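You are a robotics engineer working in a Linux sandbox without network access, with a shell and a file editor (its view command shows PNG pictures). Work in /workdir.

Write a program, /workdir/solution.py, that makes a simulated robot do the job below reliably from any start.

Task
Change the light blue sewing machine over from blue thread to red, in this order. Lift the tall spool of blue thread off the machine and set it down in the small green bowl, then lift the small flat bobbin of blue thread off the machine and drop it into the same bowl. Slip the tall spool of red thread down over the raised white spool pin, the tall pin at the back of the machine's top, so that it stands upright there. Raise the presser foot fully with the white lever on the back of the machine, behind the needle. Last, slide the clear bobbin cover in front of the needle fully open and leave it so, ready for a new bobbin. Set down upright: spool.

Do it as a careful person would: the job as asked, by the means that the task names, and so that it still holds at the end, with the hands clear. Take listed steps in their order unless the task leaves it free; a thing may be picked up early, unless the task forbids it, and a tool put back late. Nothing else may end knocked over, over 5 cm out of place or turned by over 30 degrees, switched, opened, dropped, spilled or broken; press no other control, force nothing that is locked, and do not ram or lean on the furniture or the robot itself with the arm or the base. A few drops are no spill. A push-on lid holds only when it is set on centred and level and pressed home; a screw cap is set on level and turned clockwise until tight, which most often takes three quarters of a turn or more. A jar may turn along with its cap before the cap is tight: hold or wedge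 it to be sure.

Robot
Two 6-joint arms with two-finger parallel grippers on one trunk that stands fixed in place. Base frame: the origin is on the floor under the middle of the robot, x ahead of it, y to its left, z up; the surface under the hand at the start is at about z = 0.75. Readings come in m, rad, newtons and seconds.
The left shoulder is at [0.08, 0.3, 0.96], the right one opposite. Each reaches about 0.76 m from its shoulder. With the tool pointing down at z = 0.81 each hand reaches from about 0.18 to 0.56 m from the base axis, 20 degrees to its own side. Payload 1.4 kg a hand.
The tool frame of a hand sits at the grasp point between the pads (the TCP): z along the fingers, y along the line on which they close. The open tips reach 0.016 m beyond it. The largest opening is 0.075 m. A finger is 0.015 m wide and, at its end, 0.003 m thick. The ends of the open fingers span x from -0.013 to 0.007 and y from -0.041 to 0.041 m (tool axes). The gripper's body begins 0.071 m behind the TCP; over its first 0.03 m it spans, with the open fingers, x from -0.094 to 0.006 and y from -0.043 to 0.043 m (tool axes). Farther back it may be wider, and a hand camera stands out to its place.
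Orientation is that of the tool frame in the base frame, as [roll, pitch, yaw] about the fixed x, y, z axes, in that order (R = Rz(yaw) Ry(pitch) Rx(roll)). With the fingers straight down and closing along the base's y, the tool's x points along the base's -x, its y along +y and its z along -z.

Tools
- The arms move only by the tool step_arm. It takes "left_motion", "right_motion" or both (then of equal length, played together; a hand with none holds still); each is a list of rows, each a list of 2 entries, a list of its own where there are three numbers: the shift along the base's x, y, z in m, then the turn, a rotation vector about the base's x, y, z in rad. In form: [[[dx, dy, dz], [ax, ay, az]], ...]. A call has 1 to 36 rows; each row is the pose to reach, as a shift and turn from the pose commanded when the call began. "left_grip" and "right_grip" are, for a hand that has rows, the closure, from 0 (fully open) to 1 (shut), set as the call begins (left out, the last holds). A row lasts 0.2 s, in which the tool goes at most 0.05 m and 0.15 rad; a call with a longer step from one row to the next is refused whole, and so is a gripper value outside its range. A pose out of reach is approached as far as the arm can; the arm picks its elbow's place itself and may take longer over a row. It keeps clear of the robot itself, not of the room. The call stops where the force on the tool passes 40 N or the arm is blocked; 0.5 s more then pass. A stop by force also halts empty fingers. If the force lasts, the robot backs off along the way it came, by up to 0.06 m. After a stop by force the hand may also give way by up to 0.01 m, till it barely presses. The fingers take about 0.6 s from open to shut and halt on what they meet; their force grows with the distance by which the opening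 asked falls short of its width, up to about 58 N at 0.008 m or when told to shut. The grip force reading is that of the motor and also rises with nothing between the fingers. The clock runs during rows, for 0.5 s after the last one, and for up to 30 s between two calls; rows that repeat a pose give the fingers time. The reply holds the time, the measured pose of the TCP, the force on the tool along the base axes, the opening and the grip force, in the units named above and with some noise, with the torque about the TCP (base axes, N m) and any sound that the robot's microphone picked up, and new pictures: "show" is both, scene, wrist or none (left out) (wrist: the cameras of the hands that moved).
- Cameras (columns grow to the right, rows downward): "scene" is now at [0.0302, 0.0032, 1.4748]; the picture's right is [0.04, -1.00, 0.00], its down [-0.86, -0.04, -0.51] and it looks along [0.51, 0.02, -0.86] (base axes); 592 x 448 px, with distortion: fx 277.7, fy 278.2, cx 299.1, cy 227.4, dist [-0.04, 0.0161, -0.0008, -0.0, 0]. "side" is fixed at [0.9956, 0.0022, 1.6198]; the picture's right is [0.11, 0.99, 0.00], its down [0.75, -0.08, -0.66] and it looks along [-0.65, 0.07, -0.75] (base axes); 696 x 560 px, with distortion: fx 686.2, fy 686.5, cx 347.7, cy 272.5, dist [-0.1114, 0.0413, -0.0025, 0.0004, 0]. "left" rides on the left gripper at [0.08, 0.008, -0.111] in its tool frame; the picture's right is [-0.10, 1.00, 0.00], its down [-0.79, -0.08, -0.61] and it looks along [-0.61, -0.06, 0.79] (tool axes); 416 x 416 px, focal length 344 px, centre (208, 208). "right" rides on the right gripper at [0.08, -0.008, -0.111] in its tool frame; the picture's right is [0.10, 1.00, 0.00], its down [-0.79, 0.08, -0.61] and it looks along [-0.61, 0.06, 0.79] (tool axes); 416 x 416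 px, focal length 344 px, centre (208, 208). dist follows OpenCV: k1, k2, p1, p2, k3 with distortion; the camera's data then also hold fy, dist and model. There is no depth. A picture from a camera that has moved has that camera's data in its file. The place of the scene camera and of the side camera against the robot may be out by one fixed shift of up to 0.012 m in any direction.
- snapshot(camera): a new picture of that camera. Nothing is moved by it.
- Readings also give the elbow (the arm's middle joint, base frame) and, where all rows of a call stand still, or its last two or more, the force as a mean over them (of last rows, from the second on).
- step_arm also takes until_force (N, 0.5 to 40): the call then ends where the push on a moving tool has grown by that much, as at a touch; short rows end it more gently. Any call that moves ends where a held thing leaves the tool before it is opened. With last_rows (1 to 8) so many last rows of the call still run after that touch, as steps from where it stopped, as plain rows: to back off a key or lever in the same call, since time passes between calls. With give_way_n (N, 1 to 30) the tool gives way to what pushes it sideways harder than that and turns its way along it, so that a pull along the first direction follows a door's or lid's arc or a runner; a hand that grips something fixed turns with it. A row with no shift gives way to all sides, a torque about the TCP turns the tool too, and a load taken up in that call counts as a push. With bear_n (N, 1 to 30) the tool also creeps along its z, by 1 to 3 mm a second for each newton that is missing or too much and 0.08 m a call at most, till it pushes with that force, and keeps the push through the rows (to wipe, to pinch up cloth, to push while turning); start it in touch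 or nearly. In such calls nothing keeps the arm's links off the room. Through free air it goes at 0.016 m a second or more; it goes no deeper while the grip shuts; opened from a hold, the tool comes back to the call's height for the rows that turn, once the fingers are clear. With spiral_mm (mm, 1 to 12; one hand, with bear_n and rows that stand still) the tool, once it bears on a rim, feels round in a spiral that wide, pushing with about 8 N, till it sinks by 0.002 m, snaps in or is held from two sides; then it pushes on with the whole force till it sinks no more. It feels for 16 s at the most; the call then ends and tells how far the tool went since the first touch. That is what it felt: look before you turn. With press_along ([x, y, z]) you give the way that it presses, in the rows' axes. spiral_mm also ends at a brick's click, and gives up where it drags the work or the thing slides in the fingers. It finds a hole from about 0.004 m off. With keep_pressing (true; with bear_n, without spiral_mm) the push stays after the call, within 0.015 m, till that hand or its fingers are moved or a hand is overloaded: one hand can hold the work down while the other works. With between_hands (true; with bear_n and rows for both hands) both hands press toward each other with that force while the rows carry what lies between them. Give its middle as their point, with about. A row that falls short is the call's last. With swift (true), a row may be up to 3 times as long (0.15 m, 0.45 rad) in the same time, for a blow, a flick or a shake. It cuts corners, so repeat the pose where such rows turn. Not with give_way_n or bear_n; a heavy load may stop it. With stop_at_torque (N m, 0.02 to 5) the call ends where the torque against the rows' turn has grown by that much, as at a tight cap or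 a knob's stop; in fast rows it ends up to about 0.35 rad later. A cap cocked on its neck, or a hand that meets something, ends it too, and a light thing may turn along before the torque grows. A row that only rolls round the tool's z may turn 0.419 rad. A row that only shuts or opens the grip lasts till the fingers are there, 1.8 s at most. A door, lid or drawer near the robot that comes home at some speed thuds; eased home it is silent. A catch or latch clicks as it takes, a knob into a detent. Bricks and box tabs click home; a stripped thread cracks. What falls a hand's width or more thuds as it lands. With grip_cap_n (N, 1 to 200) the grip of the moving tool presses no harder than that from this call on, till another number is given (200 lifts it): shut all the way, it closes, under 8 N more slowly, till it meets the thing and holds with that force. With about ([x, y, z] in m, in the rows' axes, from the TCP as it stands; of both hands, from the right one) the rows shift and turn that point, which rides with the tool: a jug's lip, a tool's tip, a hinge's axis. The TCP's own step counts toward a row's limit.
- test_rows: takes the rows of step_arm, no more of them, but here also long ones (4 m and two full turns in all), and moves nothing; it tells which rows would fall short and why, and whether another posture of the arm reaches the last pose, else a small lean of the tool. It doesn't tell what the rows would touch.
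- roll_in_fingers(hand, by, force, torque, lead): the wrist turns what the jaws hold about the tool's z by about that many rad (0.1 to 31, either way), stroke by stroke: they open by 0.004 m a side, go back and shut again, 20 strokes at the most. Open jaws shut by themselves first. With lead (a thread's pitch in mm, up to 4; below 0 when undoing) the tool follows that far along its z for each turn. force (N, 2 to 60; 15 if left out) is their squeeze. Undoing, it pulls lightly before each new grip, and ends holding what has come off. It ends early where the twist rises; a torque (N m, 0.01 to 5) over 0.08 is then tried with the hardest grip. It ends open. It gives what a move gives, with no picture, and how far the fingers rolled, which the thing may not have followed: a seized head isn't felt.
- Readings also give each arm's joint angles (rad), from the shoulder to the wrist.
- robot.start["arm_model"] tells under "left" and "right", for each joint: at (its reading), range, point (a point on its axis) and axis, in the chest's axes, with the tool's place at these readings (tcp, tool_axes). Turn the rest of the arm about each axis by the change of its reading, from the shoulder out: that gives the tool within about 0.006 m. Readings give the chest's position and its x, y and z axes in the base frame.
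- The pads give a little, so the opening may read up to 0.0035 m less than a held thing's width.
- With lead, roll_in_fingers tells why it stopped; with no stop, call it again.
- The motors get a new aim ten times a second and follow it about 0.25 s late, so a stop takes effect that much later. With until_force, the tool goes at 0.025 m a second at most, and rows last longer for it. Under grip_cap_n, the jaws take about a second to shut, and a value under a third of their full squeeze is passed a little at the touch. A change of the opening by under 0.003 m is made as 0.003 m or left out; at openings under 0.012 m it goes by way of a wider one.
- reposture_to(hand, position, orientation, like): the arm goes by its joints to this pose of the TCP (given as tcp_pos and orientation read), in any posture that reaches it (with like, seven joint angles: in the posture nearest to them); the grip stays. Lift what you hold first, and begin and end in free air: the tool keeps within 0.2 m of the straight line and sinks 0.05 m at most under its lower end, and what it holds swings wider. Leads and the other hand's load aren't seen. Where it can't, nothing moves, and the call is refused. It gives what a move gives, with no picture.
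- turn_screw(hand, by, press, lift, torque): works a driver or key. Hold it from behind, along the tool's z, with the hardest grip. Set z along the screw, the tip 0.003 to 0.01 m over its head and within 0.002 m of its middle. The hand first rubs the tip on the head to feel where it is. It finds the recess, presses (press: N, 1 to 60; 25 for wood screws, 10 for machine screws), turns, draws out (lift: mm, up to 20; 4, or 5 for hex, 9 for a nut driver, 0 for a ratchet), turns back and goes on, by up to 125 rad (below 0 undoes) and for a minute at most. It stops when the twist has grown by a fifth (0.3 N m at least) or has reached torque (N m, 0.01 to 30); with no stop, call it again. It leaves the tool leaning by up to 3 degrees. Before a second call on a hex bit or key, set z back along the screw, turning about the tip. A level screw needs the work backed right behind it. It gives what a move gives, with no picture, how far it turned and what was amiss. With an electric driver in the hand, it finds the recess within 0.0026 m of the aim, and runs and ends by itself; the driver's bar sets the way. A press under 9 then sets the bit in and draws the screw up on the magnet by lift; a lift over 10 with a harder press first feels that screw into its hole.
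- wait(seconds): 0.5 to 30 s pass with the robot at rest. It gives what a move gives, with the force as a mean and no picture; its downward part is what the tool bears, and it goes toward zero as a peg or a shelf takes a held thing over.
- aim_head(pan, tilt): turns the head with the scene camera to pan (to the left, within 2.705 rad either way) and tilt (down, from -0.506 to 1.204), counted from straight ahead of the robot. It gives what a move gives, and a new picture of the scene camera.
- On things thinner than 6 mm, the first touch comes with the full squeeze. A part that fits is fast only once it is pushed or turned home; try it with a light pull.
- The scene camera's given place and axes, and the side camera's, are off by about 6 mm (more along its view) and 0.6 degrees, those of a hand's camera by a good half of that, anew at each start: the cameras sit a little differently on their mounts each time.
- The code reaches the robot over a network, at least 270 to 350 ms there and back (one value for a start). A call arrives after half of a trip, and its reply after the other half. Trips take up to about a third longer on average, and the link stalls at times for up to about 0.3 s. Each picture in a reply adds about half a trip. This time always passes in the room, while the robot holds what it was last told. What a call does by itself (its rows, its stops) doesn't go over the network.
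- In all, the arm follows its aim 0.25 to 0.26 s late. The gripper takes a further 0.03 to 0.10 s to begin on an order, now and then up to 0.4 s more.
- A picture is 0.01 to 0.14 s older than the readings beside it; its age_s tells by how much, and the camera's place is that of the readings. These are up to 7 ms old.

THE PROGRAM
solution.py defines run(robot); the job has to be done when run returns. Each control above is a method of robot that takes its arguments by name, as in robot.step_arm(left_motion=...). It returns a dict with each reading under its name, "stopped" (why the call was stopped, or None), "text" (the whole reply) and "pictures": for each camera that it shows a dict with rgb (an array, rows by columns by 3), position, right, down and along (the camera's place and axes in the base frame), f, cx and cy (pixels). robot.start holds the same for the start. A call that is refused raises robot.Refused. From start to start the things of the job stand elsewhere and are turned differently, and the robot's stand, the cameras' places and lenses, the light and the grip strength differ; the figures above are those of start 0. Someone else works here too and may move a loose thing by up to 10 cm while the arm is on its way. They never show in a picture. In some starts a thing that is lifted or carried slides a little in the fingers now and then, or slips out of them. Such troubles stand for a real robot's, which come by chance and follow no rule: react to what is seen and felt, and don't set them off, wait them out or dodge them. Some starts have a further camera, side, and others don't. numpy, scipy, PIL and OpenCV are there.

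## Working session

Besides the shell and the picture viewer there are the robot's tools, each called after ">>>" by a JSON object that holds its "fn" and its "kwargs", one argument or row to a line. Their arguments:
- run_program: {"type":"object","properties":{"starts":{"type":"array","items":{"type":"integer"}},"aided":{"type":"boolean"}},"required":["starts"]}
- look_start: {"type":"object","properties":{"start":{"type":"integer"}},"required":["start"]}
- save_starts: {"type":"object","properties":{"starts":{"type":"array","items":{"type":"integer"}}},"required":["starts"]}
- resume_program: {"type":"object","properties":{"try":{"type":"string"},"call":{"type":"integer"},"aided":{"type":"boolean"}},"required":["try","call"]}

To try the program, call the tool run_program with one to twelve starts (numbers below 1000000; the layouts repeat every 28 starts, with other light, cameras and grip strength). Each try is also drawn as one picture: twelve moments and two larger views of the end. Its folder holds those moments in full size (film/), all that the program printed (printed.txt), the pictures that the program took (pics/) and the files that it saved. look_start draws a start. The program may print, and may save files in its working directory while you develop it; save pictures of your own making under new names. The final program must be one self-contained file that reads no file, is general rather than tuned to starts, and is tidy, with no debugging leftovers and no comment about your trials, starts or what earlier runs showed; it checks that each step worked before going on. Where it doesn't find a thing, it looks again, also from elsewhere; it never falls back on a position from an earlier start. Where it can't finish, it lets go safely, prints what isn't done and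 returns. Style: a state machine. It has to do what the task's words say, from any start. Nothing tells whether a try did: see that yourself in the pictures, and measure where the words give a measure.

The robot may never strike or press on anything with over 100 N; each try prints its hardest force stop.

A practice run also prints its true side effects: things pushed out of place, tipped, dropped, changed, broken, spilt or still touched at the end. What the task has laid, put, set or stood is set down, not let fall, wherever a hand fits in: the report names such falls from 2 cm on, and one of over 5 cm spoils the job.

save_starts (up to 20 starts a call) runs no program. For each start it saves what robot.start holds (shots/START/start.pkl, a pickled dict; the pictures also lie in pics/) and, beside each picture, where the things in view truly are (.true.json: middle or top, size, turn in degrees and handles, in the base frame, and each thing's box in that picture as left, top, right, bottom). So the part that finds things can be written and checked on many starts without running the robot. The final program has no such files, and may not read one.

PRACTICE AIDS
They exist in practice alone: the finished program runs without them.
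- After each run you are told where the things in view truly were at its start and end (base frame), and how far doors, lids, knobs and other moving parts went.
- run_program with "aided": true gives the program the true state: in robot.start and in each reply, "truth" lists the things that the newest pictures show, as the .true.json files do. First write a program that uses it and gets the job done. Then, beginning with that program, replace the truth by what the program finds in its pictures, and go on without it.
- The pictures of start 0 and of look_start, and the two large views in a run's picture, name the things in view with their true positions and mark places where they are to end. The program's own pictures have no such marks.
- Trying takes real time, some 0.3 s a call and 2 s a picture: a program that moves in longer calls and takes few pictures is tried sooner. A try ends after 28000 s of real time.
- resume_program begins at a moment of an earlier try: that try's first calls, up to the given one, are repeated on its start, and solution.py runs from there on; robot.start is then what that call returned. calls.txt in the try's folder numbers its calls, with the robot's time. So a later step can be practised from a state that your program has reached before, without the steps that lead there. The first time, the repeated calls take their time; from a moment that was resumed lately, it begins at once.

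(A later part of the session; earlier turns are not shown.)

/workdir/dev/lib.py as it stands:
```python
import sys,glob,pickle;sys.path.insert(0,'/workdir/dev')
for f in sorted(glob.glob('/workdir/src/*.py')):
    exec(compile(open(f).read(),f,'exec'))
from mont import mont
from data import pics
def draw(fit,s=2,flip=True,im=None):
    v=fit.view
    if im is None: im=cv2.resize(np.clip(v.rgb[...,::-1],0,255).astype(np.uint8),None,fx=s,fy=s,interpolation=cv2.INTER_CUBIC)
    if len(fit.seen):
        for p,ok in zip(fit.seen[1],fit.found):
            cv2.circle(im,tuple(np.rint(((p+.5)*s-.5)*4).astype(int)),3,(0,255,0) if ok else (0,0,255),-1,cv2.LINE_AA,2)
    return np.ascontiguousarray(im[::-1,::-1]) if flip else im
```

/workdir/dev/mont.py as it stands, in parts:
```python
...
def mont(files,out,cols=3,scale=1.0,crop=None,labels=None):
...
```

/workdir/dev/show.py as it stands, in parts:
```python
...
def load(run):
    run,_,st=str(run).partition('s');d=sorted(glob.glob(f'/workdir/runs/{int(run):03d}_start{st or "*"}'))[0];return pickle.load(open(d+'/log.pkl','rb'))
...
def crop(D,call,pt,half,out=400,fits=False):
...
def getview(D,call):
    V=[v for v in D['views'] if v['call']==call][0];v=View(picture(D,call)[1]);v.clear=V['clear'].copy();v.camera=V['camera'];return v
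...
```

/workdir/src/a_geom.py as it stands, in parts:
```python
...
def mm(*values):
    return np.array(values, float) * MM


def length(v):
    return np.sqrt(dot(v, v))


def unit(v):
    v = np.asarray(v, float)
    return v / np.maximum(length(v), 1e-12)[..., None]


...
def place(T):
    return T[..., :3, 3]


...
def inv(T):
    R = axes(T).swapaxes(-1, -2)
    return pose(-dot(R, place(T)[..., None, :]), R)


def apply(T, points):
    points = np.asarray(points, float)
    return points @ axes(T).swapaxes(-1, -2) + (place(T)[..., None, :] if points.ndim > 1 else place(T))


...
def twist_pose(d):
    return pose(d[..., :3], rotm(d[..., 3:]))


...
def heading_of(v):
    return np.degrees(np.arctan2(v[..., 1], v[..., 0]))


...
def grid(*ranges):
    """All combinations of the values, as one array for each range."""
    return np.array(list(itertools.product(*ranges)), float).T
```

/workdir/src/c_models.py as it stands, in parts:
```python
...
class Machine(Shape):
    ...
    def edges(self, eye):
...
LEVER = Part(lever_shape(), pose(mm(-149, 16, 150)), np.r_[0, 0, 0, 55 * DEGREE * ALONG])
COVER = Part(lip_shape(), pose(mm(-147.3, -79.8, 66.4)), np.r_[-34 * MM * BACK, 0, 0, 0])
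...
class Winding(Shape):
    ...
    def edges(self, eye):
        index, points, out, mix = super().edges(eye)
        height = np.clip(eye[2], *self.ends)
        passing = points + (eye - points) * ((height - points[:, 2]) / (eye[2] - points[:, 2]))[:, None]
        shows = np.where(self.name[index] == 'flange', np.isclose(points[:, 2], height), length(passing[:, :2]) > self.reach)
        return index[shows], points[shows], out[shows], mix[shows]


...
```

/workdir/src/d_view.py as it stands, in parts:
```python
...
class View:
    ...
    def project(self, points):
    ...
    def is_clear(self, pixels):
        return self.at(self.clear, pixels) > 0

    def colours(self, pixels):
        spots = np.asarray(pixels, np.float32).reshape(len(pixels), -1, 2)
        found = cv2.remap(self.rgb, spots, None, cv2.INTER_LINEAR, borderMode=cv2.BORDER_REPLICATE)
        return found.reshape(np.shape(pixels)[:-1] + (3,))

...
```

```bash
cd /workdir/runs; sed -n '/== SLIP_ON_PIN/,/== RAISE/p' 023_start4/out.txt | grep -v "hold\| look " | cut -c1-230; for s in 1 21 38 26; do echo "-- $s"; sed -n '/== SLIP_ON_PIN/,/== FIND/p' 023_start$s/out.txt | grep "offset\|glide" | cut -c1-110; done
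```

```text
== SLIP_ON_PIN #101 t=309
    => offset [-2.  -0.2 12.7] miss [-0.1 -1.3] kin [-2.8  1.4 12.8] lean 0.4 fits ['12 0.92', '36 0.72', '13 0.46'] [[0.6, 0.4, 0.0], [0.2, -0.4, 0.0]] [('spool pin', 0.0295)]
    => offset [-1.5  1.2 15.2] miss [ 0.8 -0.2] kin [-2.3  2.5 15.1] lean 0.1 fits ['14 0.93', '30 0.70', '14 0.47'] [[0.4, 0.3, 0.0], [0.2, -0.4, 0.0]] [('spool pin', 0.0295)]
    => offset [-1.1  1.3 14.5] miss [ 1.1 -0. ] kin [-2.1  2.7 14.8] lean 0.1 fits ['15 1.00', '33 0.73', '14 0.47'] [[0.4, 0.3, 0.0], [0.2, -0.4, 0.0]] [('spool pin', 0.0295)]
    => offset [-0.5  0.9 16. ] miss [ 1.9 -0.5] kin [-1.7  2.4 16.2] lean 0.1 fits ['16 0.94', '28 0.67', '14 0.47'] [[0.4, 0.3, -0.0], [0.2, -0.3, -0.0]] [('spool pin', 0.0295)]
    => offset [-1.7  0.7 13. ] miss [ 0.2 -0.5] kin [-2.9  1.6 13.2] lean 0.6 fits ['16 0.94', '34 0.71', '14 0.47'] [[0.2, -0.2, -0.0], [0.2, -0.4, -0.0]] [('spool pin', 0.0295)]
    => offset [ 0.3 -0.4 -5.9] miss [-0.4 -0. ] kin [-0.9  0.3 -6. ] lean 2.2 fits ['15 0.94', '55 0.76', '19 0.61'] [[0.2, -0.4, -0.0], [0.2, -0.4, -0.1]] [('spool pin', 0.0295)]
  #125 glide miss [-0.2 -0.1  0.2  0.  -0.1 -0.1] q3 1.65
  #126 gap 44.4
  #127 glide miss [ 0.4  0.   2.8 -0.2 -0.3  0.1] q3 1.70
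== FIND #127 t=376
  #131 gap 75.0
    recognise red spool 57 0.92 [ -1.1  -0.1 235.9] guess [ -0.4   0.5 236. ] 
Done: slip the red spool over the spool pin.
== RAISE_FOOT #132 t=386
-- 1
    => offset [-0.2  0.2 13.5] miss [ 1.3 -0.6] kin [ 1.1 -1.2 13.6] lean 2.0 fits ['31 0.94', '13 0.59', '22 
    => offset [-4.7  2.5 18.2] miss [-2.5  1.3] kin [-4.1  1.1 17. ] lean 0.4 fits ['26 0.81', '13 0.76', '21 
    => offset [-2.2  1.5 13.4] miss [-0.7  0.6] kin [-0.7  0.1 13.8] lean 0.3 fits ['22 0.71', '13 0.59', '19 
    => offset [-3.8  2.4 11.4] miss [-2.6  1.8] kin [-2.4  1.  11.1] lean 0.5 fits ['30 0.97', '20 0.80', '19 
    => offset [-1.9  2.7 14.3] miss [-0.3  1.9] kin [ 0.1  1.4 14.2] lean 0.2 fits ['29 0.94', '8 0.40', '18 0
    => offset [-2.   1.1 13.7] miss [-0.4  0.2] kin [ 0.  -0.9 14.1] lean 0.2 fits ['30 1.00', '13 0.59', '19 
    => offset [ 0.5  0.6 -3.9] miss [0.1 0.8] kin [ 0.6 -1.1 -5. ] lean 2.4 fits ['32 1.00', '44 0.81', '21 0.
  #180 glide miss [ 0.3  0.9  0.5  0.1  0.2 -0.1] q3 1.24
  #182 glide miss [ 0.3  0.3 -1.8  0.1  0.1  0. ] q3 1.51
-- 21
    => offset [-2.9  3.3 12.2] miss [-1.6  2.4] kin [-1.4  1.7 11.8] lean 0.2 fits ['29 1.00', '17 0.59', '38 
    => offset [-2.5  0.5 15.4] miss [-0.8 -0.7] kin [-0.8 -0.7 15.2] lean 0.1 fits ['32 0.97', '11 0.50', '39 
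    => offset [-1.4  1.7 15.3] miss [0.2 0.5] kin [-0.2 -0.3 15.2] lean 0.2 fits ['30 1.00', '13 0.57', '38 0.
    => offset [ 1.  -0.  -5.8] miss [0.5 0.3] kin [ 1.9 -1.9 -6. ] lean 1.8 fits ['32 1.00', '43 0.67', '37 0.
  #135 glide miss [ 1.3 -0.3 -1.4  0.1 -0.1  0.1] q3 1.18
  #137 glide miss [ 0.7  0.4 -2.   0.2  0.1 -0. ] q3 1.46
-- 38
    => offset [-1.3  0.4 14.6] miss [ 0.5 -0.6] kin [-0.1  0.4 14.1] lean 1.5 fits ['29 0.97', '12 0.67', '30 
    => offset [-3.8  2.2 12.4] miss [-2.3  1.3] kin [-3.   2.3 12. ] lean 0.7 fits ['32 0.97', '13 0.57', '34 
    => offset [-2.3  0.7 14.2] miss [-0.5 -0.2] kin [-1.1  1.1 13.4] lean 0.0 fits ['31 0.97', '13 0.68', '34 
    => offset [-0.2 -0.2 -9.3] miss [-1.   0.2] kin [ 0.2  0.5 -9.4] lean 2.8 fits ['32 0.97', '44 0.65', '34 
  #163 glide miss [ 0.7 -0.  -1.6  0.  -0.2  0. ] q3 1.43
  #165 glide miss [ 0.4  1.   0.4  0.  -0.1  0.1] q3 1.65
-- 26
    => offset [-2.   1.8 13.4] miss [-0.1  1.9] kin [-2.4  0.7 13.4] lean 2.2 fits ['28 0.97', '14 0.41', '35 
    => offset [-1.4 -0.9 13.5] miss [ 0.4 -0.8] kin [-1.8 -2.1 13.3] lean 2.6 fits ['29 1.00', '16 0.47', '34 
    => offset [-1.6  0.5 14.7] miss [0.5 0.6] kin [-1.9 -0.7 14.6] lean 1.4 fits ['31 1.00', '9 0.27', '37 0.8
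    => offset [-0.6 -0.7 16.3] miss [ 1.7 -0.5] kin [-0.7 -1.6 15.9] lean 1.5 fits ['28 0.97', '15 0.54', '36 
    => offset [-2.7 -0.5 12.5] miss [-0.9 -0.4] kin [-3.  -1.7 12.4] lean 0.2 fits ['29 0.97', '9 0.24', '34 0
    => offset [-1.4 -0.7 15.2] miss [ 0.7 -0.5] kin [-2.5 -1.7 15.2] lean 0.0 fits ['30 0.97', '16 0.53', '35 
    => offset [-2.4 -0.  16.2] miss [-0.1  0.2] kin [-2.9 -1.3 16. ] lean 2.7 fits ['31 1.00', '7 0.25', '35 0
    => offset [-3.8  2.6  9.9] miss [-2.5  2.7] kin [-2.6  0.   9.5] lean 0.5 fits ['31 1.00', '32 0.78', '35 
    => offset [-1.3 -0.8 13.9] miss [ 0.7 -0.7] kin [-1.6 -1.9 13.8] lean 2.8 fits ['30 0.97', '14 0.41', '35 
    => offset [-1.9 -1.2 18.2] miss [ 0.8 -1. ] kin [-2.3 -2.3 18.3] lean 0.3 fits ['30 1.00', '9 0.38', '35 0
    => offset [-1.6 -0.9 13. ] miss [ 0.2 -0.8] kin [-2.  -2.1 12.7] lean 2.8 fits ['31 0.97', '16 0.44', '35 
    => offset [-1.   1.2  9.1] miss [0.2 1.3] kin [-1.3  0.3  8.9] lean 0.3 fits ['30 0.97', '18 0.45', '35 0.
    => offset [-1.4 -0.7 13.5] miss [ 0.5 -0.5] kin [-1.8 -1.7 13.2] lean 0.3 fits ['30 0.97', '13 0.41', '37 
    => offset [ 1.  -0.4 -2.9] miss [ 0.7 -0.4] kin [-0.3 -1.4 -3.6] lean 1.7 fits ['31 1.00', '44 0.68', '37 
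  #175 glide miss [-0.7 -0.8 -0.1  0.   0.  -0. ] q3 1.11
  #177 glide miss [-0.3 -1.2  0.9  0.4  0.3 -0.2] q3 1.24
```

```bash
cd /workdir/dev && python show.py 23s7 134,136,147,158 1 && cp /tmp/m.png /tmp/m1.png && cat > /tmp/t.py <<'E'
from show import *
for r in ('23s4','23s1','23s21','23s38','23s26','23s7'):
    D=load(r);last=None;out=[]
    for i,e in enumerate(D['log']):
        for t in e['o'].get('truth',[]):
            if t['name']=='spool pin' and t.get('now')!=last: last=t.get('now');out.append((i,last))
    print(r,out)
E
python < /tmp/t.py; sed -n '/== GRASP #\(2\|3\|4\|5\|6\)/,/== SLIP/p' ../runs/023_start4/out.txt | grep -v "^    " | cut -c1-120 | head -60
```

```text
[134, 136, 147, 158]
23s4 [(36, 0.032), (64, 0.0296), (66, 0.0294), (69, 0.0295), (163, 0.0294)]
23s1 [(48, 0.032), (180, 0.0319)]
23s21 [(45, 0.032), (135, 0.0283)]
23s38 [(47, 0.032)]
23s26 [(45, 0.032)]
23s7 [(46, 0.032)]
== GRASP #36 t=102
  #39 gap 44.0
  #40 l look 88 0.70 ok moved [-0.5  0.3  0.1  0.   0.4  0.2] at [-27.7  16.3 303.1] h-30 p41
  #41 glide miss [-0.1 -1.3 -0.2 -0.1  0.1 -0.4] q3 1.47
  #42 l look 83 0.66 ok moved [ 0.3  0.5 -0.1  0.1 -0.  -0.1] at [  0.9  -1.2 270.3] h-30 p40
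  #43 gap 23.3
  #44 glide miss [-0.1  0.  -0.4 -0.  -0.1  0. ] q3 1.19
== CARRY #44 t=135
  #45 l look 29 0.69 BAD moved [0. 0. 0. 0. 0. 0.] at [  2.6  -2.1 331.5] h-30 p39
== STAND_IN_BOWL #45 t=138
  #48 l look 0 0.00 BAD moved [0. 0. 0. 0. 0. 0.] at [-315.5 -158.2  103.7] h-30 p38
  #49 glide miss [-0.7  0.9 -1.4 -0.   0.3 -0.1] q3 2.14
  #50 glide miss [ 0.2 -1.8  2.  -0.6 -0.3  0. ] q3 2.15
  #51 gap 44.4
  #52 glide miss [-0.3 -0.2  0.3 -0.4  0.  -0. ] q3 2.20
== FIND #52 t=168
  #55 gap 75.0
  #56 l look 8 0.89 BAD moved [0. 0. 0. 0. 0. 0.] at [-343.8  -79.3  129.8] h-68 p67
Done: stand the blue spool in the bowl.
== FIND #56 t=177
  #59 l look 88 0.77 ok moved [-0.1 -0.  -0.   0.   0.1  0.1] at [-65.9  26.8 331.7] h-26 p60
== GRASP #59 t=187
  #62 gap 35.6
  #63 l look 60 0.76 ok moved [-0.  -0.3  0.3  0.1 -0.   0. ] at [-18.8 -38.1 287.6] h20 p36
  #64 glide miss [-0.7 -1.7 -0.8  0.1 -0.3 -0.1] q3 0.98
  #65 l look 45 0.76 ok moved [-0.2  0.   0.5 -0.   0.1 -0. ] at [ 11.9 -26.5 255. ] h20 p36
  #66 glide miss [-0.5 -2.7 -1.2 -0.4  0.2 -0.4] q3 0.97
  #67 l look 42 0.74 ok moved [ 0.  -0.  -0.1  0.   0.   0. ] at [ 13.2 -26.9 254.1] h20 p36
  #68 glide miss [-0.8 -2.5 -0.5 -0.3  0.3 -0.2] q3 0.96
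  #69 l look 43 0.74 ok moved [ 0.1 -0.  -0.1 -0.   0.   0. ] at [ 13.9 -26.4 254.6] h20 p36
  #70 gap 18.9
  #71 glide miss [ 1.4 -0.3 -0.4  0.1 -0.1  0.1] q3 0.74
== CARRY #71 t=234
  #72 l look 64 0.94 ok moved [-0.8 -1.   0.2 -0.   0.  -0.1] at [ 17.5 -23.8 284.3] h20 p36
== DROP_IN_BOWL #72 t=236
  #75 l look 55 0.74 ok moved [ 1.1  1.2 -1.6  0.6 -0.2 -0.1] at [-352.6 -136.3  116.4] h-30 p37
  #76 glide miss [ 1.4  1.6 -0.1  0.2 -0.3  0.2] q3 2.23
  #77 gap 34.1
  #78 glide miss [-0.1 -0.4  1.6 -0.2  0.  -0.1] q3 2.25
== CHECK_BOWL #78 t=261
  #81 gap 74.8
  #82 l look 0 0.00 BAD moved [0. 0. 0. 0. 0. 0.] at [-327.1 -119.4  119.3] h-66 p85
Done: drop the blue bobbin into the bowl.
== FIND #82 t=268
  #88 l look 28 1.00 BAD moved [0. 0. 0. 0. 0. 0.] at [ -6.2 158.3  95.1] h-8 p67
== GRASP #88 t=280
  #91 gap 43.8
  #92 l look 82 0.82 ok moved [-1.6 -0.6 -0.3  0.1 -0.1 -0.1] at [ 28.1 163.6  64.8] h-40 p36
  #93 glide miss [-0.4 -0.9  1.5 -0.1  0.2 -0.1] q3 1.91
  #94 l look 54 0.84 ok moved [-1.  -0.2  0.7  0.  -0.   0. ] at [ 53.7 138.7  36.5] h-40 p36
  #95 glide miss [ 3.6 -0.7  1.8 -0.1 -0.8  0.1] q3 1.90
  #96 l look 50 0.88 ok moved [-0.   0.   0.2  0.  -0.  -0. ] at [ 58.8 139.8  37.2] h-40 p35
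  #97 glide miss [-1.1  0.2 -2.2  0.   0.2  0.1] q3 1.91
  #98 l look 49 0.84 ok moved [ 0.1  0.1  0.   0.  -0.  -0. ] at [ 53.9 140.9  33. ] h-40 p36
  #99 gap 23.5
  #100 glide miss [ 2.   0.2  0.3 -0.  -0.3  0.1] q3 1.87
== CARRY #100 t=307
  #101 l look 105 0.84 ok moved [-0.1 -0.9 -0.7 -0.   0.1  0. ] at [ 55.1 140.9  92. ] h-40 p36
== SLIP_ON_PIN #101 t=309
```

View /tmp/m1.png

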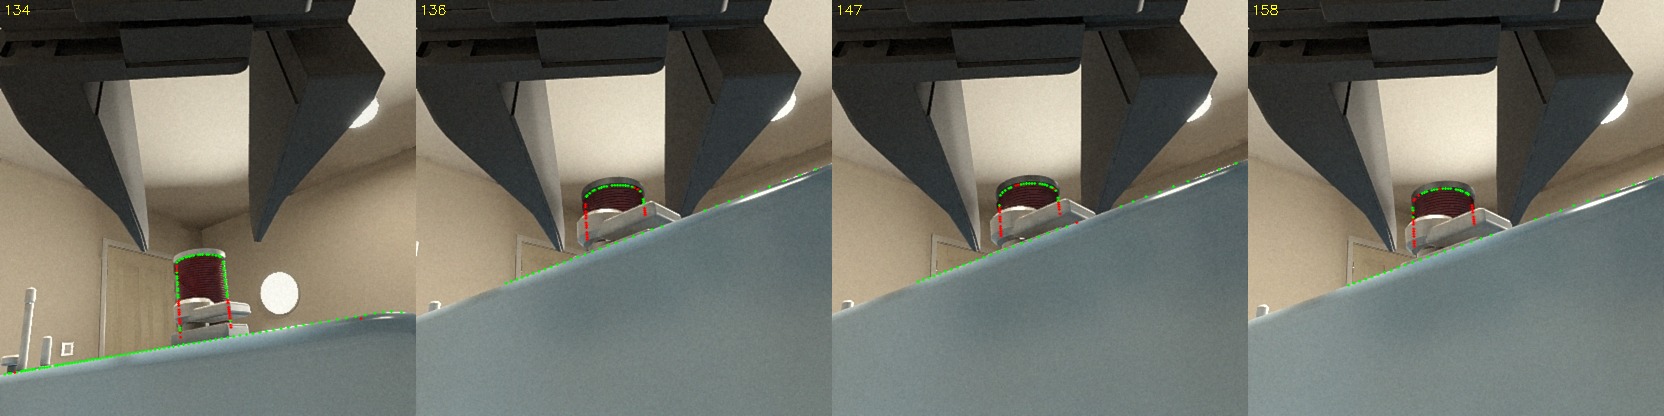

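```bash
cd /workdir/dev && cat > /tmp/t.py <<'E'
from show import *
np.set_printoptions(linewidth=200, suppress=True, precision=1)
for r in ('23s21','23s26','23s1','23s4'):
    D=load(r);txt=open(glob.glob('/workdir/runs/0%s_start%s/out.txt'%tuple(r.split('s')))[0]).read()
    print(r);print('\n'.join(l[:170] for l in txt[txt.index('== OPEN_COVER'):].split('\n') if 'gap' not in l))
E
python < /tmp/t.py
```

```text
23s21
== OPEN_COVER #156 t=531
  #161 r look 243 0.73 ok moved [ 2.2  1.1  0.4 -0.4 -0.1 -0.1] at [-148.8 -104.4   95.7] h80 p24
  #162 glide miss [-1.7  0.4 -0.9  0.2  0.5 -0.3] q3 1.78
  #163 glide miss [ 2.3  1.2  4.5 -0.1 -1.1  0.2] q3 1.78
  #169 glide miss [ 1.4  0.9  2.   0.1 -0.1  0.3] q3 1.52
  #173 r look 204 0.79 ok moved [ 0.7 -0.4  0.1 -0.  -0.  -0.1] at [-209.4 -176.7  127.9] h42 p51
    opening -0.09196590931316584 [(25, 0.66), (17, 0.41), (16, 0.41), (22, 0.51), (14, 0.33)] [('presser foot lever', 54.9), ('bobbin cover', 0.033)]
OPEN_COVER: the cover is not fully open
== RECOVER #173 t=590
== OPEN_COVER #173 t=590
  #177 r look 226 0.66 ok moved [ 0.3 -0.6  0.  -0.2 -0.1  0.2] at [-148.1 -103.3   99.8] h80 p24
  #178 glide miss [-2.2 -0.4  0.   0.1  0.3  0.1] q3 1.79
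  #179 glide miss [ 1.5  0.6  3.2  0.2 -0.8  0.2] q3 1.80
  #185 glide miss [-1.2  0.4 -0.   0.1 -0.   0.3] q3 1.55
  #189 r look 207 0.81 ok moved [-0.1  0.2  0.1 -0.  -0.   0. ] at [-212.  -176.   126.8] h42 p51
    opening 1.0274581945400187 [(27, 0.66), (19, 0.49), (17, 0.41), (25, 0.57), (29, 0.72)] [('presser foot lever', 54.9), ('bobbin cover', 0.034)]
Done: slide the bobbin cover open.
== CLEAR_HANDS #189 t=642

23s26
== OPEN_COVER #197 t=630
  #202 r look 222 0.62 ok moved [ 2.2  0.   0.1 -0.4 -0.7  0.3] at [-148.4 -106.9   99.5] h80 p24
  #203 glide miss [-1.4  0.3  0.7  0.4  0.  -0.1] q3 1.75
  #204 glide miss [ 3.3  0.6  4.3  0.2 -0.9  0. ] q3 1.74
  #209 glide miss [ 0.7 -0.8 -1.2 -0.3  0.2 -0.2] q3 1.54
  #213 r look 205 0.78 ok moved [ 0.5  0.6  0.1  0.  -0.1  0. ] at [-208.9 -172.8  128.2] h41 p50
    opening -0.0872896207942283 [(25, 0.66), (17, 0.44), (17, 0.42), (23, 0.53), (23, 0.55)] [('presser foot lever', 54.9), ('bobbin cover', 0.034)]
OPEN_COVER: the cover is not fully open
== RECOVER #213 t=678
== OPEN_COVER #213 t=678
  #217 r look 237 0.71 ok moved [-0.1  0.1 -0.2  0.2 -0.   0.1] at [-148.7 -103.6   98.9] h80 p24
  #218 glide miss [-1.   0.1  0.6  0.3 -0.1  0.1] q3 1.75
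  #219 glide miss [-0.9  1.1  2.5  0.3 -0.1 -0. ] q3 1.76
  #225 glide miss [ 0.2 -0.5 -1.7 -0.2  0.   0.1] q3 1.54
  #229 r look 211 0.79 ok moved [-0.   0.3 -0.1  0.  -0.   0. ] at [-208.9 -173.4  127.2] h42 p50
    opening None [(22, 0.59), (19, 0.49), (14, 0.38), (19, 0.47), (19, 0.44)] [('presser foot lever', 54.9), ('bobbin cover', 0.034)]
  #232 r look 305 0.93 ok moved [-1.4  0.3  0.2  0.1 -0.   0.2] at [-232.1 -149.9  119.2] h22 p45
    opening None [(15, 0.45), (15, 0.44), (16, 0.5), (11, 0.35), (17, 0.55)] [('presser foot lever', 54.9), ('bobbin cover', 0.034)]
  #235 r look 199 0.79 ok moved [ 0.  -0.7  0.2  0.   0.   0.1] at [-180.6 -180.9  139.9] h61 p61
    opening 1.2204134507923776 [(27, 0.66), (19, 0.44), (19, 0.44), (4, 0.09), (40, 0.82)] [('presser foot lever', 54.9), ('bobbin cover', 0.034)]
Done: slide the bobbin cover open.
== CLEAR_HANDS #235 t=741

23s1
== OPEN_COVER #201 t=757
  #206 r look 266 0.79 ok moved [ 2.4  1.5  0.6 -0.5 -0.5  0.3] at [-147.7 -103.7   95.9] h80 p25
  #207 glide miss [-1.1  1.   0.1  0.3  0.   0.1] q3 1.82
  #208 glide miss [ 1.8  1.4  4.2  0.4 -0.7  0.3] q3 1.82
  #213 glide miss [ 0.4 -0.4 -0.6 -0.2  0.1  0.1] q3 1.68
  #217 r look 196 0.75 ok moved [ 0.4  1.   0.4 -0.1 -0.1 -0. ] at [-198.1 -179.2  141.4] h47 p57
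    opening None [(19, 0.47), (17, 0.41), (4, 0.09), (22, 0.49), (23, 0.5)] [('presser foot lever', 54.9), ('bobbin cover', 0.034)]
  #220 r look 285 0.86 ok moved [-1.9 -1.1  0.4  0.2 -0.1  0.2] at [-241.6 -151.3  121.7] h18 p45
    opening 1.009062618179181 [(18, 0.58), (14, 0.41), (18, 0.58), (13, 0.45), (29, 1.0)] [('presser foot lever', 54.9), ('bobbin cover', 0.034)]
Done: slide the bobbin cover open.
== CLEAR_HANDS #220 t=827

23s4
== OPEN_COVER #146 t=426
  #150 l look 140 0.68 ok moved [-0.4  0.9 -0.5 -0.4  0.  -0.2] at [-157.9 -100.4   97. ] h3 p24
  #151 glide miss [-0.6  0.4 -2.3  0.2  0.2 -0.1] q3 1.48
  #152 glide miss [ 1.2 -0.7  5.2 -0.2 -0.7 -0.2] q3 1.49
  #162 glide miss [ 0.2 -1.8  2.9 -0.2 -0.1 -0.1] q3 0.39
  #166 l look 214 0.84 ok moved [-1.1 -0.1  0.9  0.  -0.3 -0. ] at [-268.   -69.8  165.4] h-17 p57
    opening None [(14, 0.47), (14, 0.47), (4, 0.13), (15, 0.48), (17, 0.53)] [('presser foot lever', 54.9), ('bobbin cover', 0.034)]
  #169 l look 175 0.72 ok moved [-0.5  0.4  1.  -0.3  0.   0. ] at [-273.7  -40.1  135.6] h-27 p45
    opening 1.0097418231509896 [(11, 0.42), (5, 0.19), (10, 0.33), (23, 0.82), (22, 0.81)] [('presser foot lever', 54.9), ('bobbin cover', 0.034)]
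Done: slide the bobbin cover open.
== CLEAR_HANDS #169 t=499
```

```bash
cd /workdir/dev && cat > /tmp/t.py <<'E'
from show import *
ims=[];lab=[]
for r,cs in (('23s21',(161,173)),('23s26',(202,213,232,235)),('23s1',(206,217,220)),('23s4',(150,166,169))):
    D=load(r)
    for c in cs: ims.append(crop(D,c,mm(-147,-85,64),55,400));lab.append(f'{r} {c}')
mont(ims,'/tmp/m.png',4,1,labels=lab)
E
python < /tmp/t.py
```

```text
(no output)
```

View /tmp/m.png

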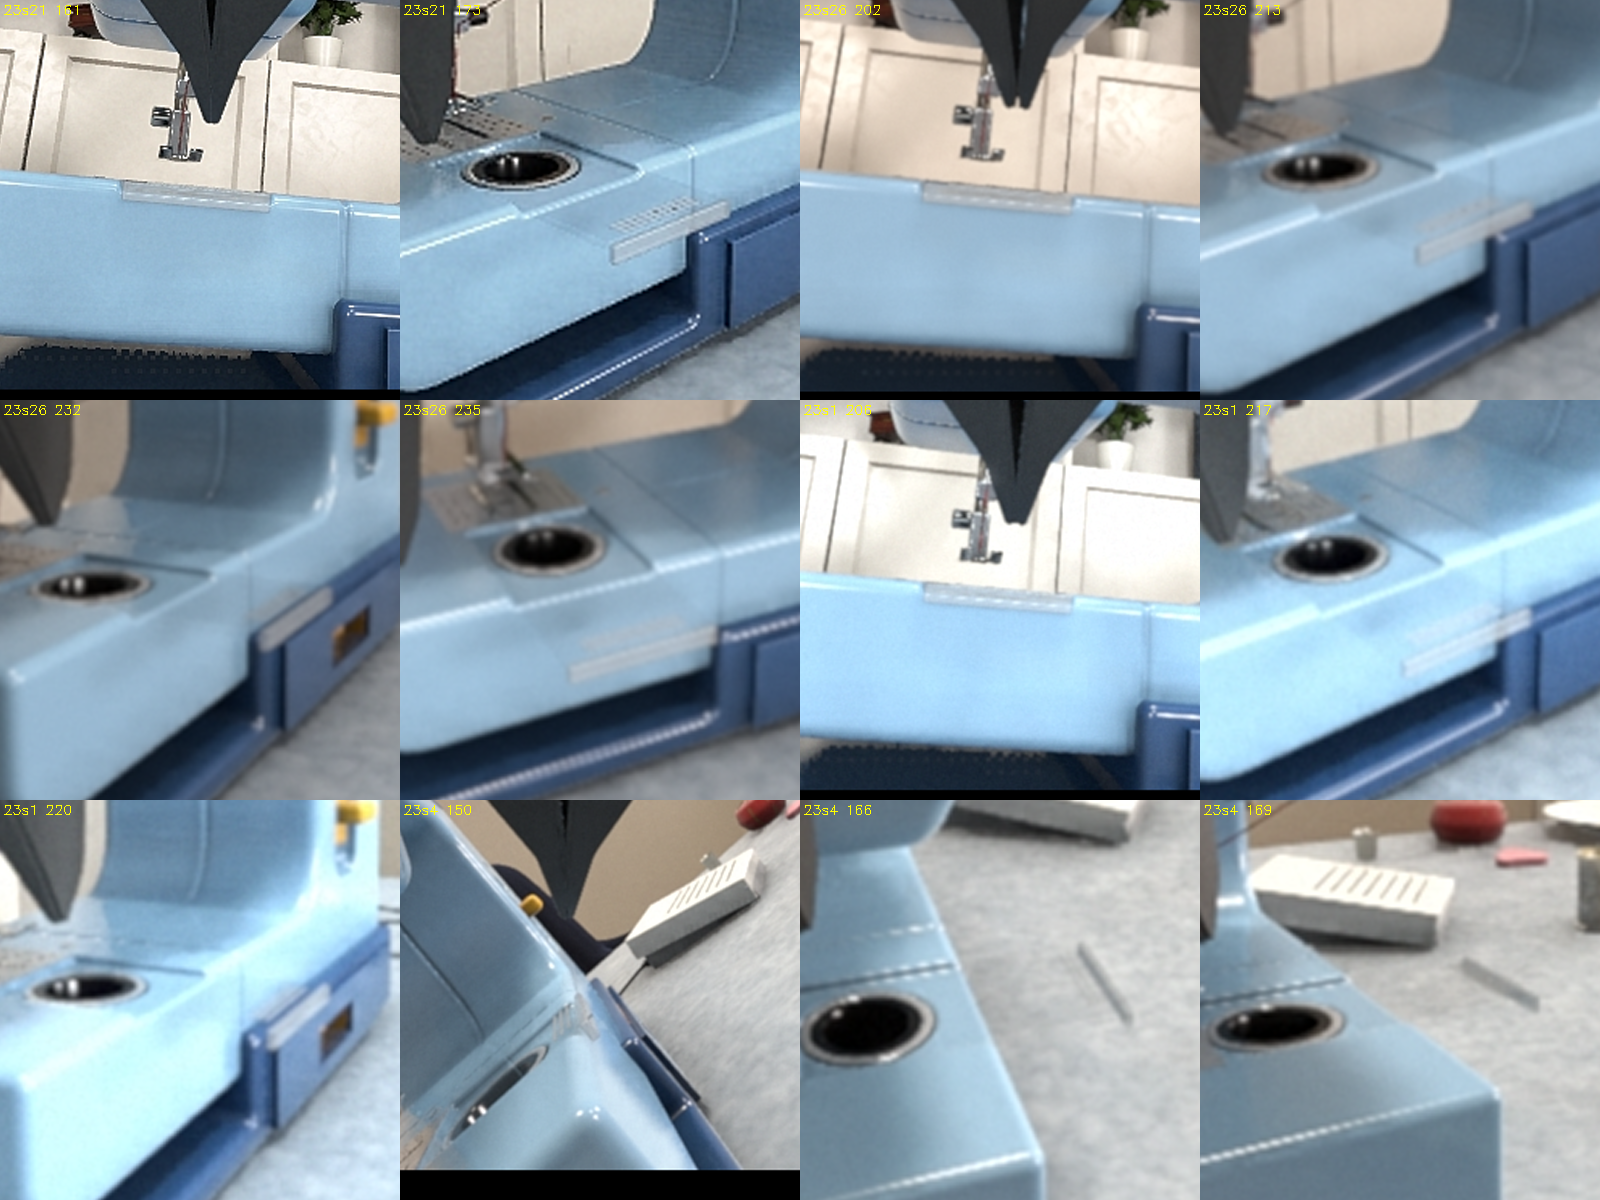

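```bash
cd /workdir/dev && cat > /tmp/t.py <<'E'
from show import *
np.set_printoptions(linewidth=220, suppress=True, precision=2)
def scan(view,part,shares):
    out=[]
    for share in shares:
        T=inv(view.camera)@part.shut@twist_pose(share*part.travel)
        index,points,o,_=part.shape.edges(place(inv(T)))
        px=view.project(apply(T,points));n=unit(view.project(apply(T,points+1e-4*o))-px)
        k=view.is_clear(px+2*n)
        if k.mean()<.8: out.append(0);continue
        px,n=px[k],n[k]
        side=np.rint(heading_of(n)/90-heading_of(n[np.argmax(abs(part.shape.tangent[index][k][:,0]))])/90).astype(int)%4
        best=-1
        for sh in grid((-1,0,1),(-1,0,1)).T:
            c=np.log(view.colours(px[:,None]+sh+np.array([-2.5,-1.5,1.5,2.5])[:,None]*n[:,None])+20)
            d=c[:,2:].mean(1)-c[:,:2].mean(1)
            for m in ([-1,0,1],[.33,.33,.33]):
                r=np.clip(d@m,-.1,.1);s=np.array([r[side==j].mean() if (side==j).any() else 0 for j in range(4)])
                best=max(best,s.mean()+s.min())
        out.append(best)
    return np.array(out)
sh=np.linspace(0,1.1,23)
for d in sorted(glob.glob('/workdir/runs/0[12]*')):
    r=d.split('/')[-1].replace('_start','s')
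    if int(r[:3])<19: continue
    try: D=load(r)
    except: continue
    for V in D['views']:
        if not V['good'] or 'mount' not in V: continue
        tr=[t.get('now') for t in D['log'][V['call']]['o'].get('truth',[]) if t['name']=='bobbin cover']
        p=apply(inv(V['camera']),mm(-147,-97,64));eye=place(V['camera'])
        if not tr or length(p)>.3 or eye[2]<.075 or eye[1]>-.05: continue
        v=getview(D,V['call'])
        s=scan(v,COVER,sh)
        if s.max()==0: continue
        b=s.argmax();far=s[abs(sh-sh[b])>.15].max()
        print(r,V['call'],'true %.2f'%(tr[0]/.034),'got %.2f score %.3f next %.3f'%(sh[b],s[b],far),'d%.0f h%.0f e%.0f'%(length(p)*1e3,heading_of(mm(-147,-97,64)-eye),np.degrees(np.arcsin((eye[2]-.064)/length(p)))))
E
python < /tmp/t.py
```

```text
019s0 12 true 0.00 got 0.00 score 0.174 next 0.067 d288 h66 e34
019s0 15 true 0.00 got 0.05 score 0.152 next 0.018 d274 h59 e27
019s0 116 true 0.00 got 0.65 score 0.141 next 0.079 d222 h33 e40
020s0 12 true 0.00 got 0.00 score 0.173 next 0.058 d288 h67 e34
020s0 15 true 0.00 got 0.05 score 0.146 next 0.020 d274 h60 e27
020s0 183 true 0.80 got 0.80 score 0.200 next 0.178 d284 h38 e42
020s0 186 true 0.80 got 0.80 score 0.178 next 0.090 d227 h79 e27
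021s1 9 true 0.00 got 0.00 score 0.072 next 0.042 d296 h69 e38
021s1 12 true 0.00 got 0.00 score 0.067 next 0.026 d285 h61 e34
021s1 15 true 0.00 got 0.00 score 0.067 next 0.020 d275 h66 e26
021s1 33 true 0.00 got 0.00 score 0.131 next 0.077 d130 h92 e6
021s1 61 true -0.00 got 0.00 score 0.131 next 0.073 d130 h93 e7
021s1 90 true 0.00 got 0.00 score 0.034 next 0.019 d151 h60 e15
022s1 9 true 0.00 got 0.00 score 0.088 next 0.042 d296 h69 e38
022s1 12 true 0.00 got 0.00 score 0.060 next 0.021 d284 h61 e34
022s1 15 true 0.00 got 0.00 score 0.074 next 0.020 d276 h66 e27
022s21 9 true 0.00 got 0.00 score 0.152 next 0.037 d280 h61 e30
022s21 12 true 0.00 got 0.00 score 0.147 next 0.060 d288 h67 e34
022s21 15 true 0.00 got 0.00 score 0.154 next 0.066 d274 h60 e27
022s38 9 true 0.00 got 0.00 score 0.179 next 0.106 d294 h66 e38
022s38 12 true 0.00 got 0.00 score 0.174 next 0.033 d285 h59 e34
022s38 15 true 0.00 got 0.00 score 0.143 next 0.042 d275 h66 e27
022s38 52 true 0.00 got 0.00 score 0.056 next 0.032 d284 h42 e4
023s1 15 true 0.00 got 1.00 score 0.095 next 0.038 d284 h38 e31
023s1 217 true 1.00 got 1.05 score 0.174 next 0.070 d252 h53 e29
023s1 220 true 1.00 got 1.00 score 0.200 next 0.081 d250 h24 e18
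023s21 15 true 0.00 got 0.00 score 0.145 next 0.129 d287 h31 e31
023s21 173 true 0.97 got 1.00 score 0.189 next 0.054 d252 h48 e23
023s21 189 true 1.00 got 1.05 score 0.188 next 0.054 d253 h47 e23
023s26 15 true 0.00 got 0.00 score 0.163 next 0.135 d287 h31 e31
023s26 213 true 1.00 got 1.05 score 0.183 next 0.076 d252 h47 e23
023s26 229 true 1.00 got 1.05 score 0.182 next 0.058 d252 h47 e22
023s26 232 true 1.00 got 1.00 score 0.200 next 0.063 d249 h27 e18
023s26 235 true 1.00 got 1.00 score 0.184 next 0.072 d254 h65 e31
023s38 15 true 0.00 got 0.05 score 0.178 next 0.102 d285 h37 e31
023s38 189 true 0.00 got 0.00 score 0.159 next 0.107 d137 h83 e5
023s38 200 true 1.00 got 1.05 score 0.197 next 0.083 d255 h52 e29
023s4 15 true 0.00 got 0.00 score 0.155 next 0.064 d289 h18 e30
023s4 150 true 0.00 got 0.00 score 0.121 next 0.113 d145 h-3 e10
023s7 15 true 0.00 got 0.00 score 0.145 next 0.088 d284 h44 e31
```

```bash
cd /workdir/dev && grep -h "opening" ../runs/023_*/out.txt | grep "cover', 0.0)\|lever', [0-9.]*)\]" | cut -c1-150; cat > /tmp/t.py <<'E'
from show import *
np.set_printoptions(linewidth=220, suppress=True, precision=2)
def standing_out(view,shape,T):
    T=inv(view.camera)@T
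    index,points,o,_=shape.edges(place(inv(T)))
    px=view.project(apply(T,points));n=unit(view.project(apply(T,points+1e-4*o))-px)
    if view.is_clear(px+2*n).mean()<.8: return 0
    side=np.rint((heading_of(n)-np.median(heading_of(n)%90))/90)%4
    spots=px[:,None,None]+grid((-.7,0,.7),(-.7,0,.7)).T[:,None]+np.array([-2.2,-1.2,1.5,2.5])[:,None]*n[:,None,None]
    c=np.log(view.colours(spots)+20)
    d=c[:,:,2:].mean(2)-c[:,:,:2].mean(2)
    r=np.clip(d@np.array([[-1,0,1],[.33,.33,.33],[-.33,-.33,-.33],[1,0,-1]][:K]).T,-.1,.1)
    s=np.array([r[side==j].mean(0) for j in np.unique(side)])
    return (s.mean(0)+s.min(0)).max()
sh=np.linspace(0,1.1,34)
for part,name,pt,full,K in ((COVER,'bobbin cover',mm(-147,-97,64),.034,2),(LEVER,'presser foot lever',mm(-149,50,150),55,4)):
  for d in sorted(glob.glob('/workdir/runs/0[12]*')):
    r=d.split('/')[-1].replace('_start','s')
    if int(r[:3]) not in (19,20,23): continue
    D=load(r);cur=0
    for V in D['views']:
        tr=[t.get('now') for t in D['log'][V['call']]['o'].get('truth',[]) if t['name']==name]
        if tr: cur=tr[0]
        p=apply(inv(V['camera']),pt);eye=place(V['camera'])
        if not V['good'] or V['call']<40 or length(p)>.3 or length(p)<.17 or (eye[2]<.075 or eye[1]>0 if part is COVER else eye[1]<.03): continue
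        v=getview(D,V['call'])
        s=np.array([standing_out(v,part.shape,part.shut@twist_pose(x*part.travel)) for x in sh])
        if s.max()==0: continue
        b=s.argmax();far=s[abs(sh-sh[b])>.15].max()
        print(r,V['call'],'true %.2f%s'%(cur/full,' ?'[not tr]),'got %.2f score %.3f next %.3f'%(sh[b],s[b],far),'d%.0f h%.0f e%.0f'%(length(p)*1e3,heading_of(pt-eye),np.degrees(np.arcsin((eye[2]-pt[2])/length(p)))))
E
python < /tmp/t.py
```

```text
    opening 0.9972836083719936 [(3, 0.07), (2, 0.05), (10, 0.3), (25, 0.76), (26, 0.76)] [('presser foot lever', 55.0), ('bobbin cover', 0.0)]
    opening 0.9925073787397762 [(8, 0.19), (1, 0.03), (3, 0.09), (17, 0.52), (31, 0.82)] [('presser foot lever', 55.0), ('bobbin cover', 0.0)]
    opening 0.9976141829690146 [(9, 0.2), (5, 0.13), (6, 0.19), (27, 0.77), (28, 0.82)] [('presser foot lever', 55.0), ('bobbin cover', 0.0)]
    opening 0.9967455202429111 [(5, 0.12), (5, 0.12), (10, 0.29), (27, 0.73), (27, 0.75)] [('presser foot lever', 55.0), ('bobbin cover', 0.0)]
    opening 0.9954483549969646 [(8, 0.19), (4, 0.1), (2, 0.05), (26, 0.79), (28, 0.82)] [('presser foot lever', 55.0), ('bobbin cover', 0.0)]
019s0 116 true 0.00  got 0.67 score 0.141 next 0.080 d222 h33 e40
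020s0 183 true 0.80  got 0.80 score 0.200 next 0.098 d284 h38 e42
020s0 186 true 0.80  got 0.83 score 0.176 next 0.086 d227 h79 e27
023s1 217 true 1.00  got 1.03 score 0.172 next 0.056 d252 h53 e29
023s1 220 true 1.00  got 1.00 score 0.200 next 0.092 d250 h24 e18
023s21 173 true 0.97  got 1.00 score 0.189 next 0.051 d252 h48 e23
023s21 189 true 1.00  got 1.03 score 0.187 next 0.049 d253 h47 e23
023s26 213 true 1.00  got 1.03 score 0.180 next 0.055 d252 h47 e23
023s26 229 true 1.00  got 1.03 score 0.178 next 0.057 d252 h47 e22
023s26 232 true 1.00  got 1.00 score 0.200 next 0.101 d249 h27 e18
023s26 235 true 1.00  got 1.03 score 0.181 next 0.069 d254 h65 e31
023s38 200 true 1.00  got 1.03 score 0.194 next 0.078 d255 h52 e29
023s4 166 true 1.00  got 1.00 score 0.197 next 0.054 d288 h-15 e31
019s0 107 true -0.00  got 0.07 score 0.162 next 0.049 d264 h-17 e7
020s0 156 true 1.00  got 1.03 score 0.098 next 0.035 d237 h-20 e0
023s1 201 true 1.00  got 1.07 score 0.100 next 0.057 d237 h-33 e2
023s21 146 true -0.00  got 0.00 score 0.170 next 0.034 d175 h-61 e-17
023s21 156 true 1.00  got 1.07 score 0.149 next 0.047 d238 h-38 e1
023s26 87 true -0.00  got 0.00 score 0.139 next 0.034 d203 h-38 e9
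023s26 197 true 1.00  got 1.07 score 0.130 next 0.042 d239 h-38 e2
023s38 113 true -0.00  got 0.00 score 0.133 next 0.048 d218 h-21 e17
023s38 184 true 1.00  got 1.07 score 0.106 next 0.050 d238 h-33 e1
023s4 146 true 1.00  got 0.97 score 0.082 next 0.024 d238 h-36 e9
```

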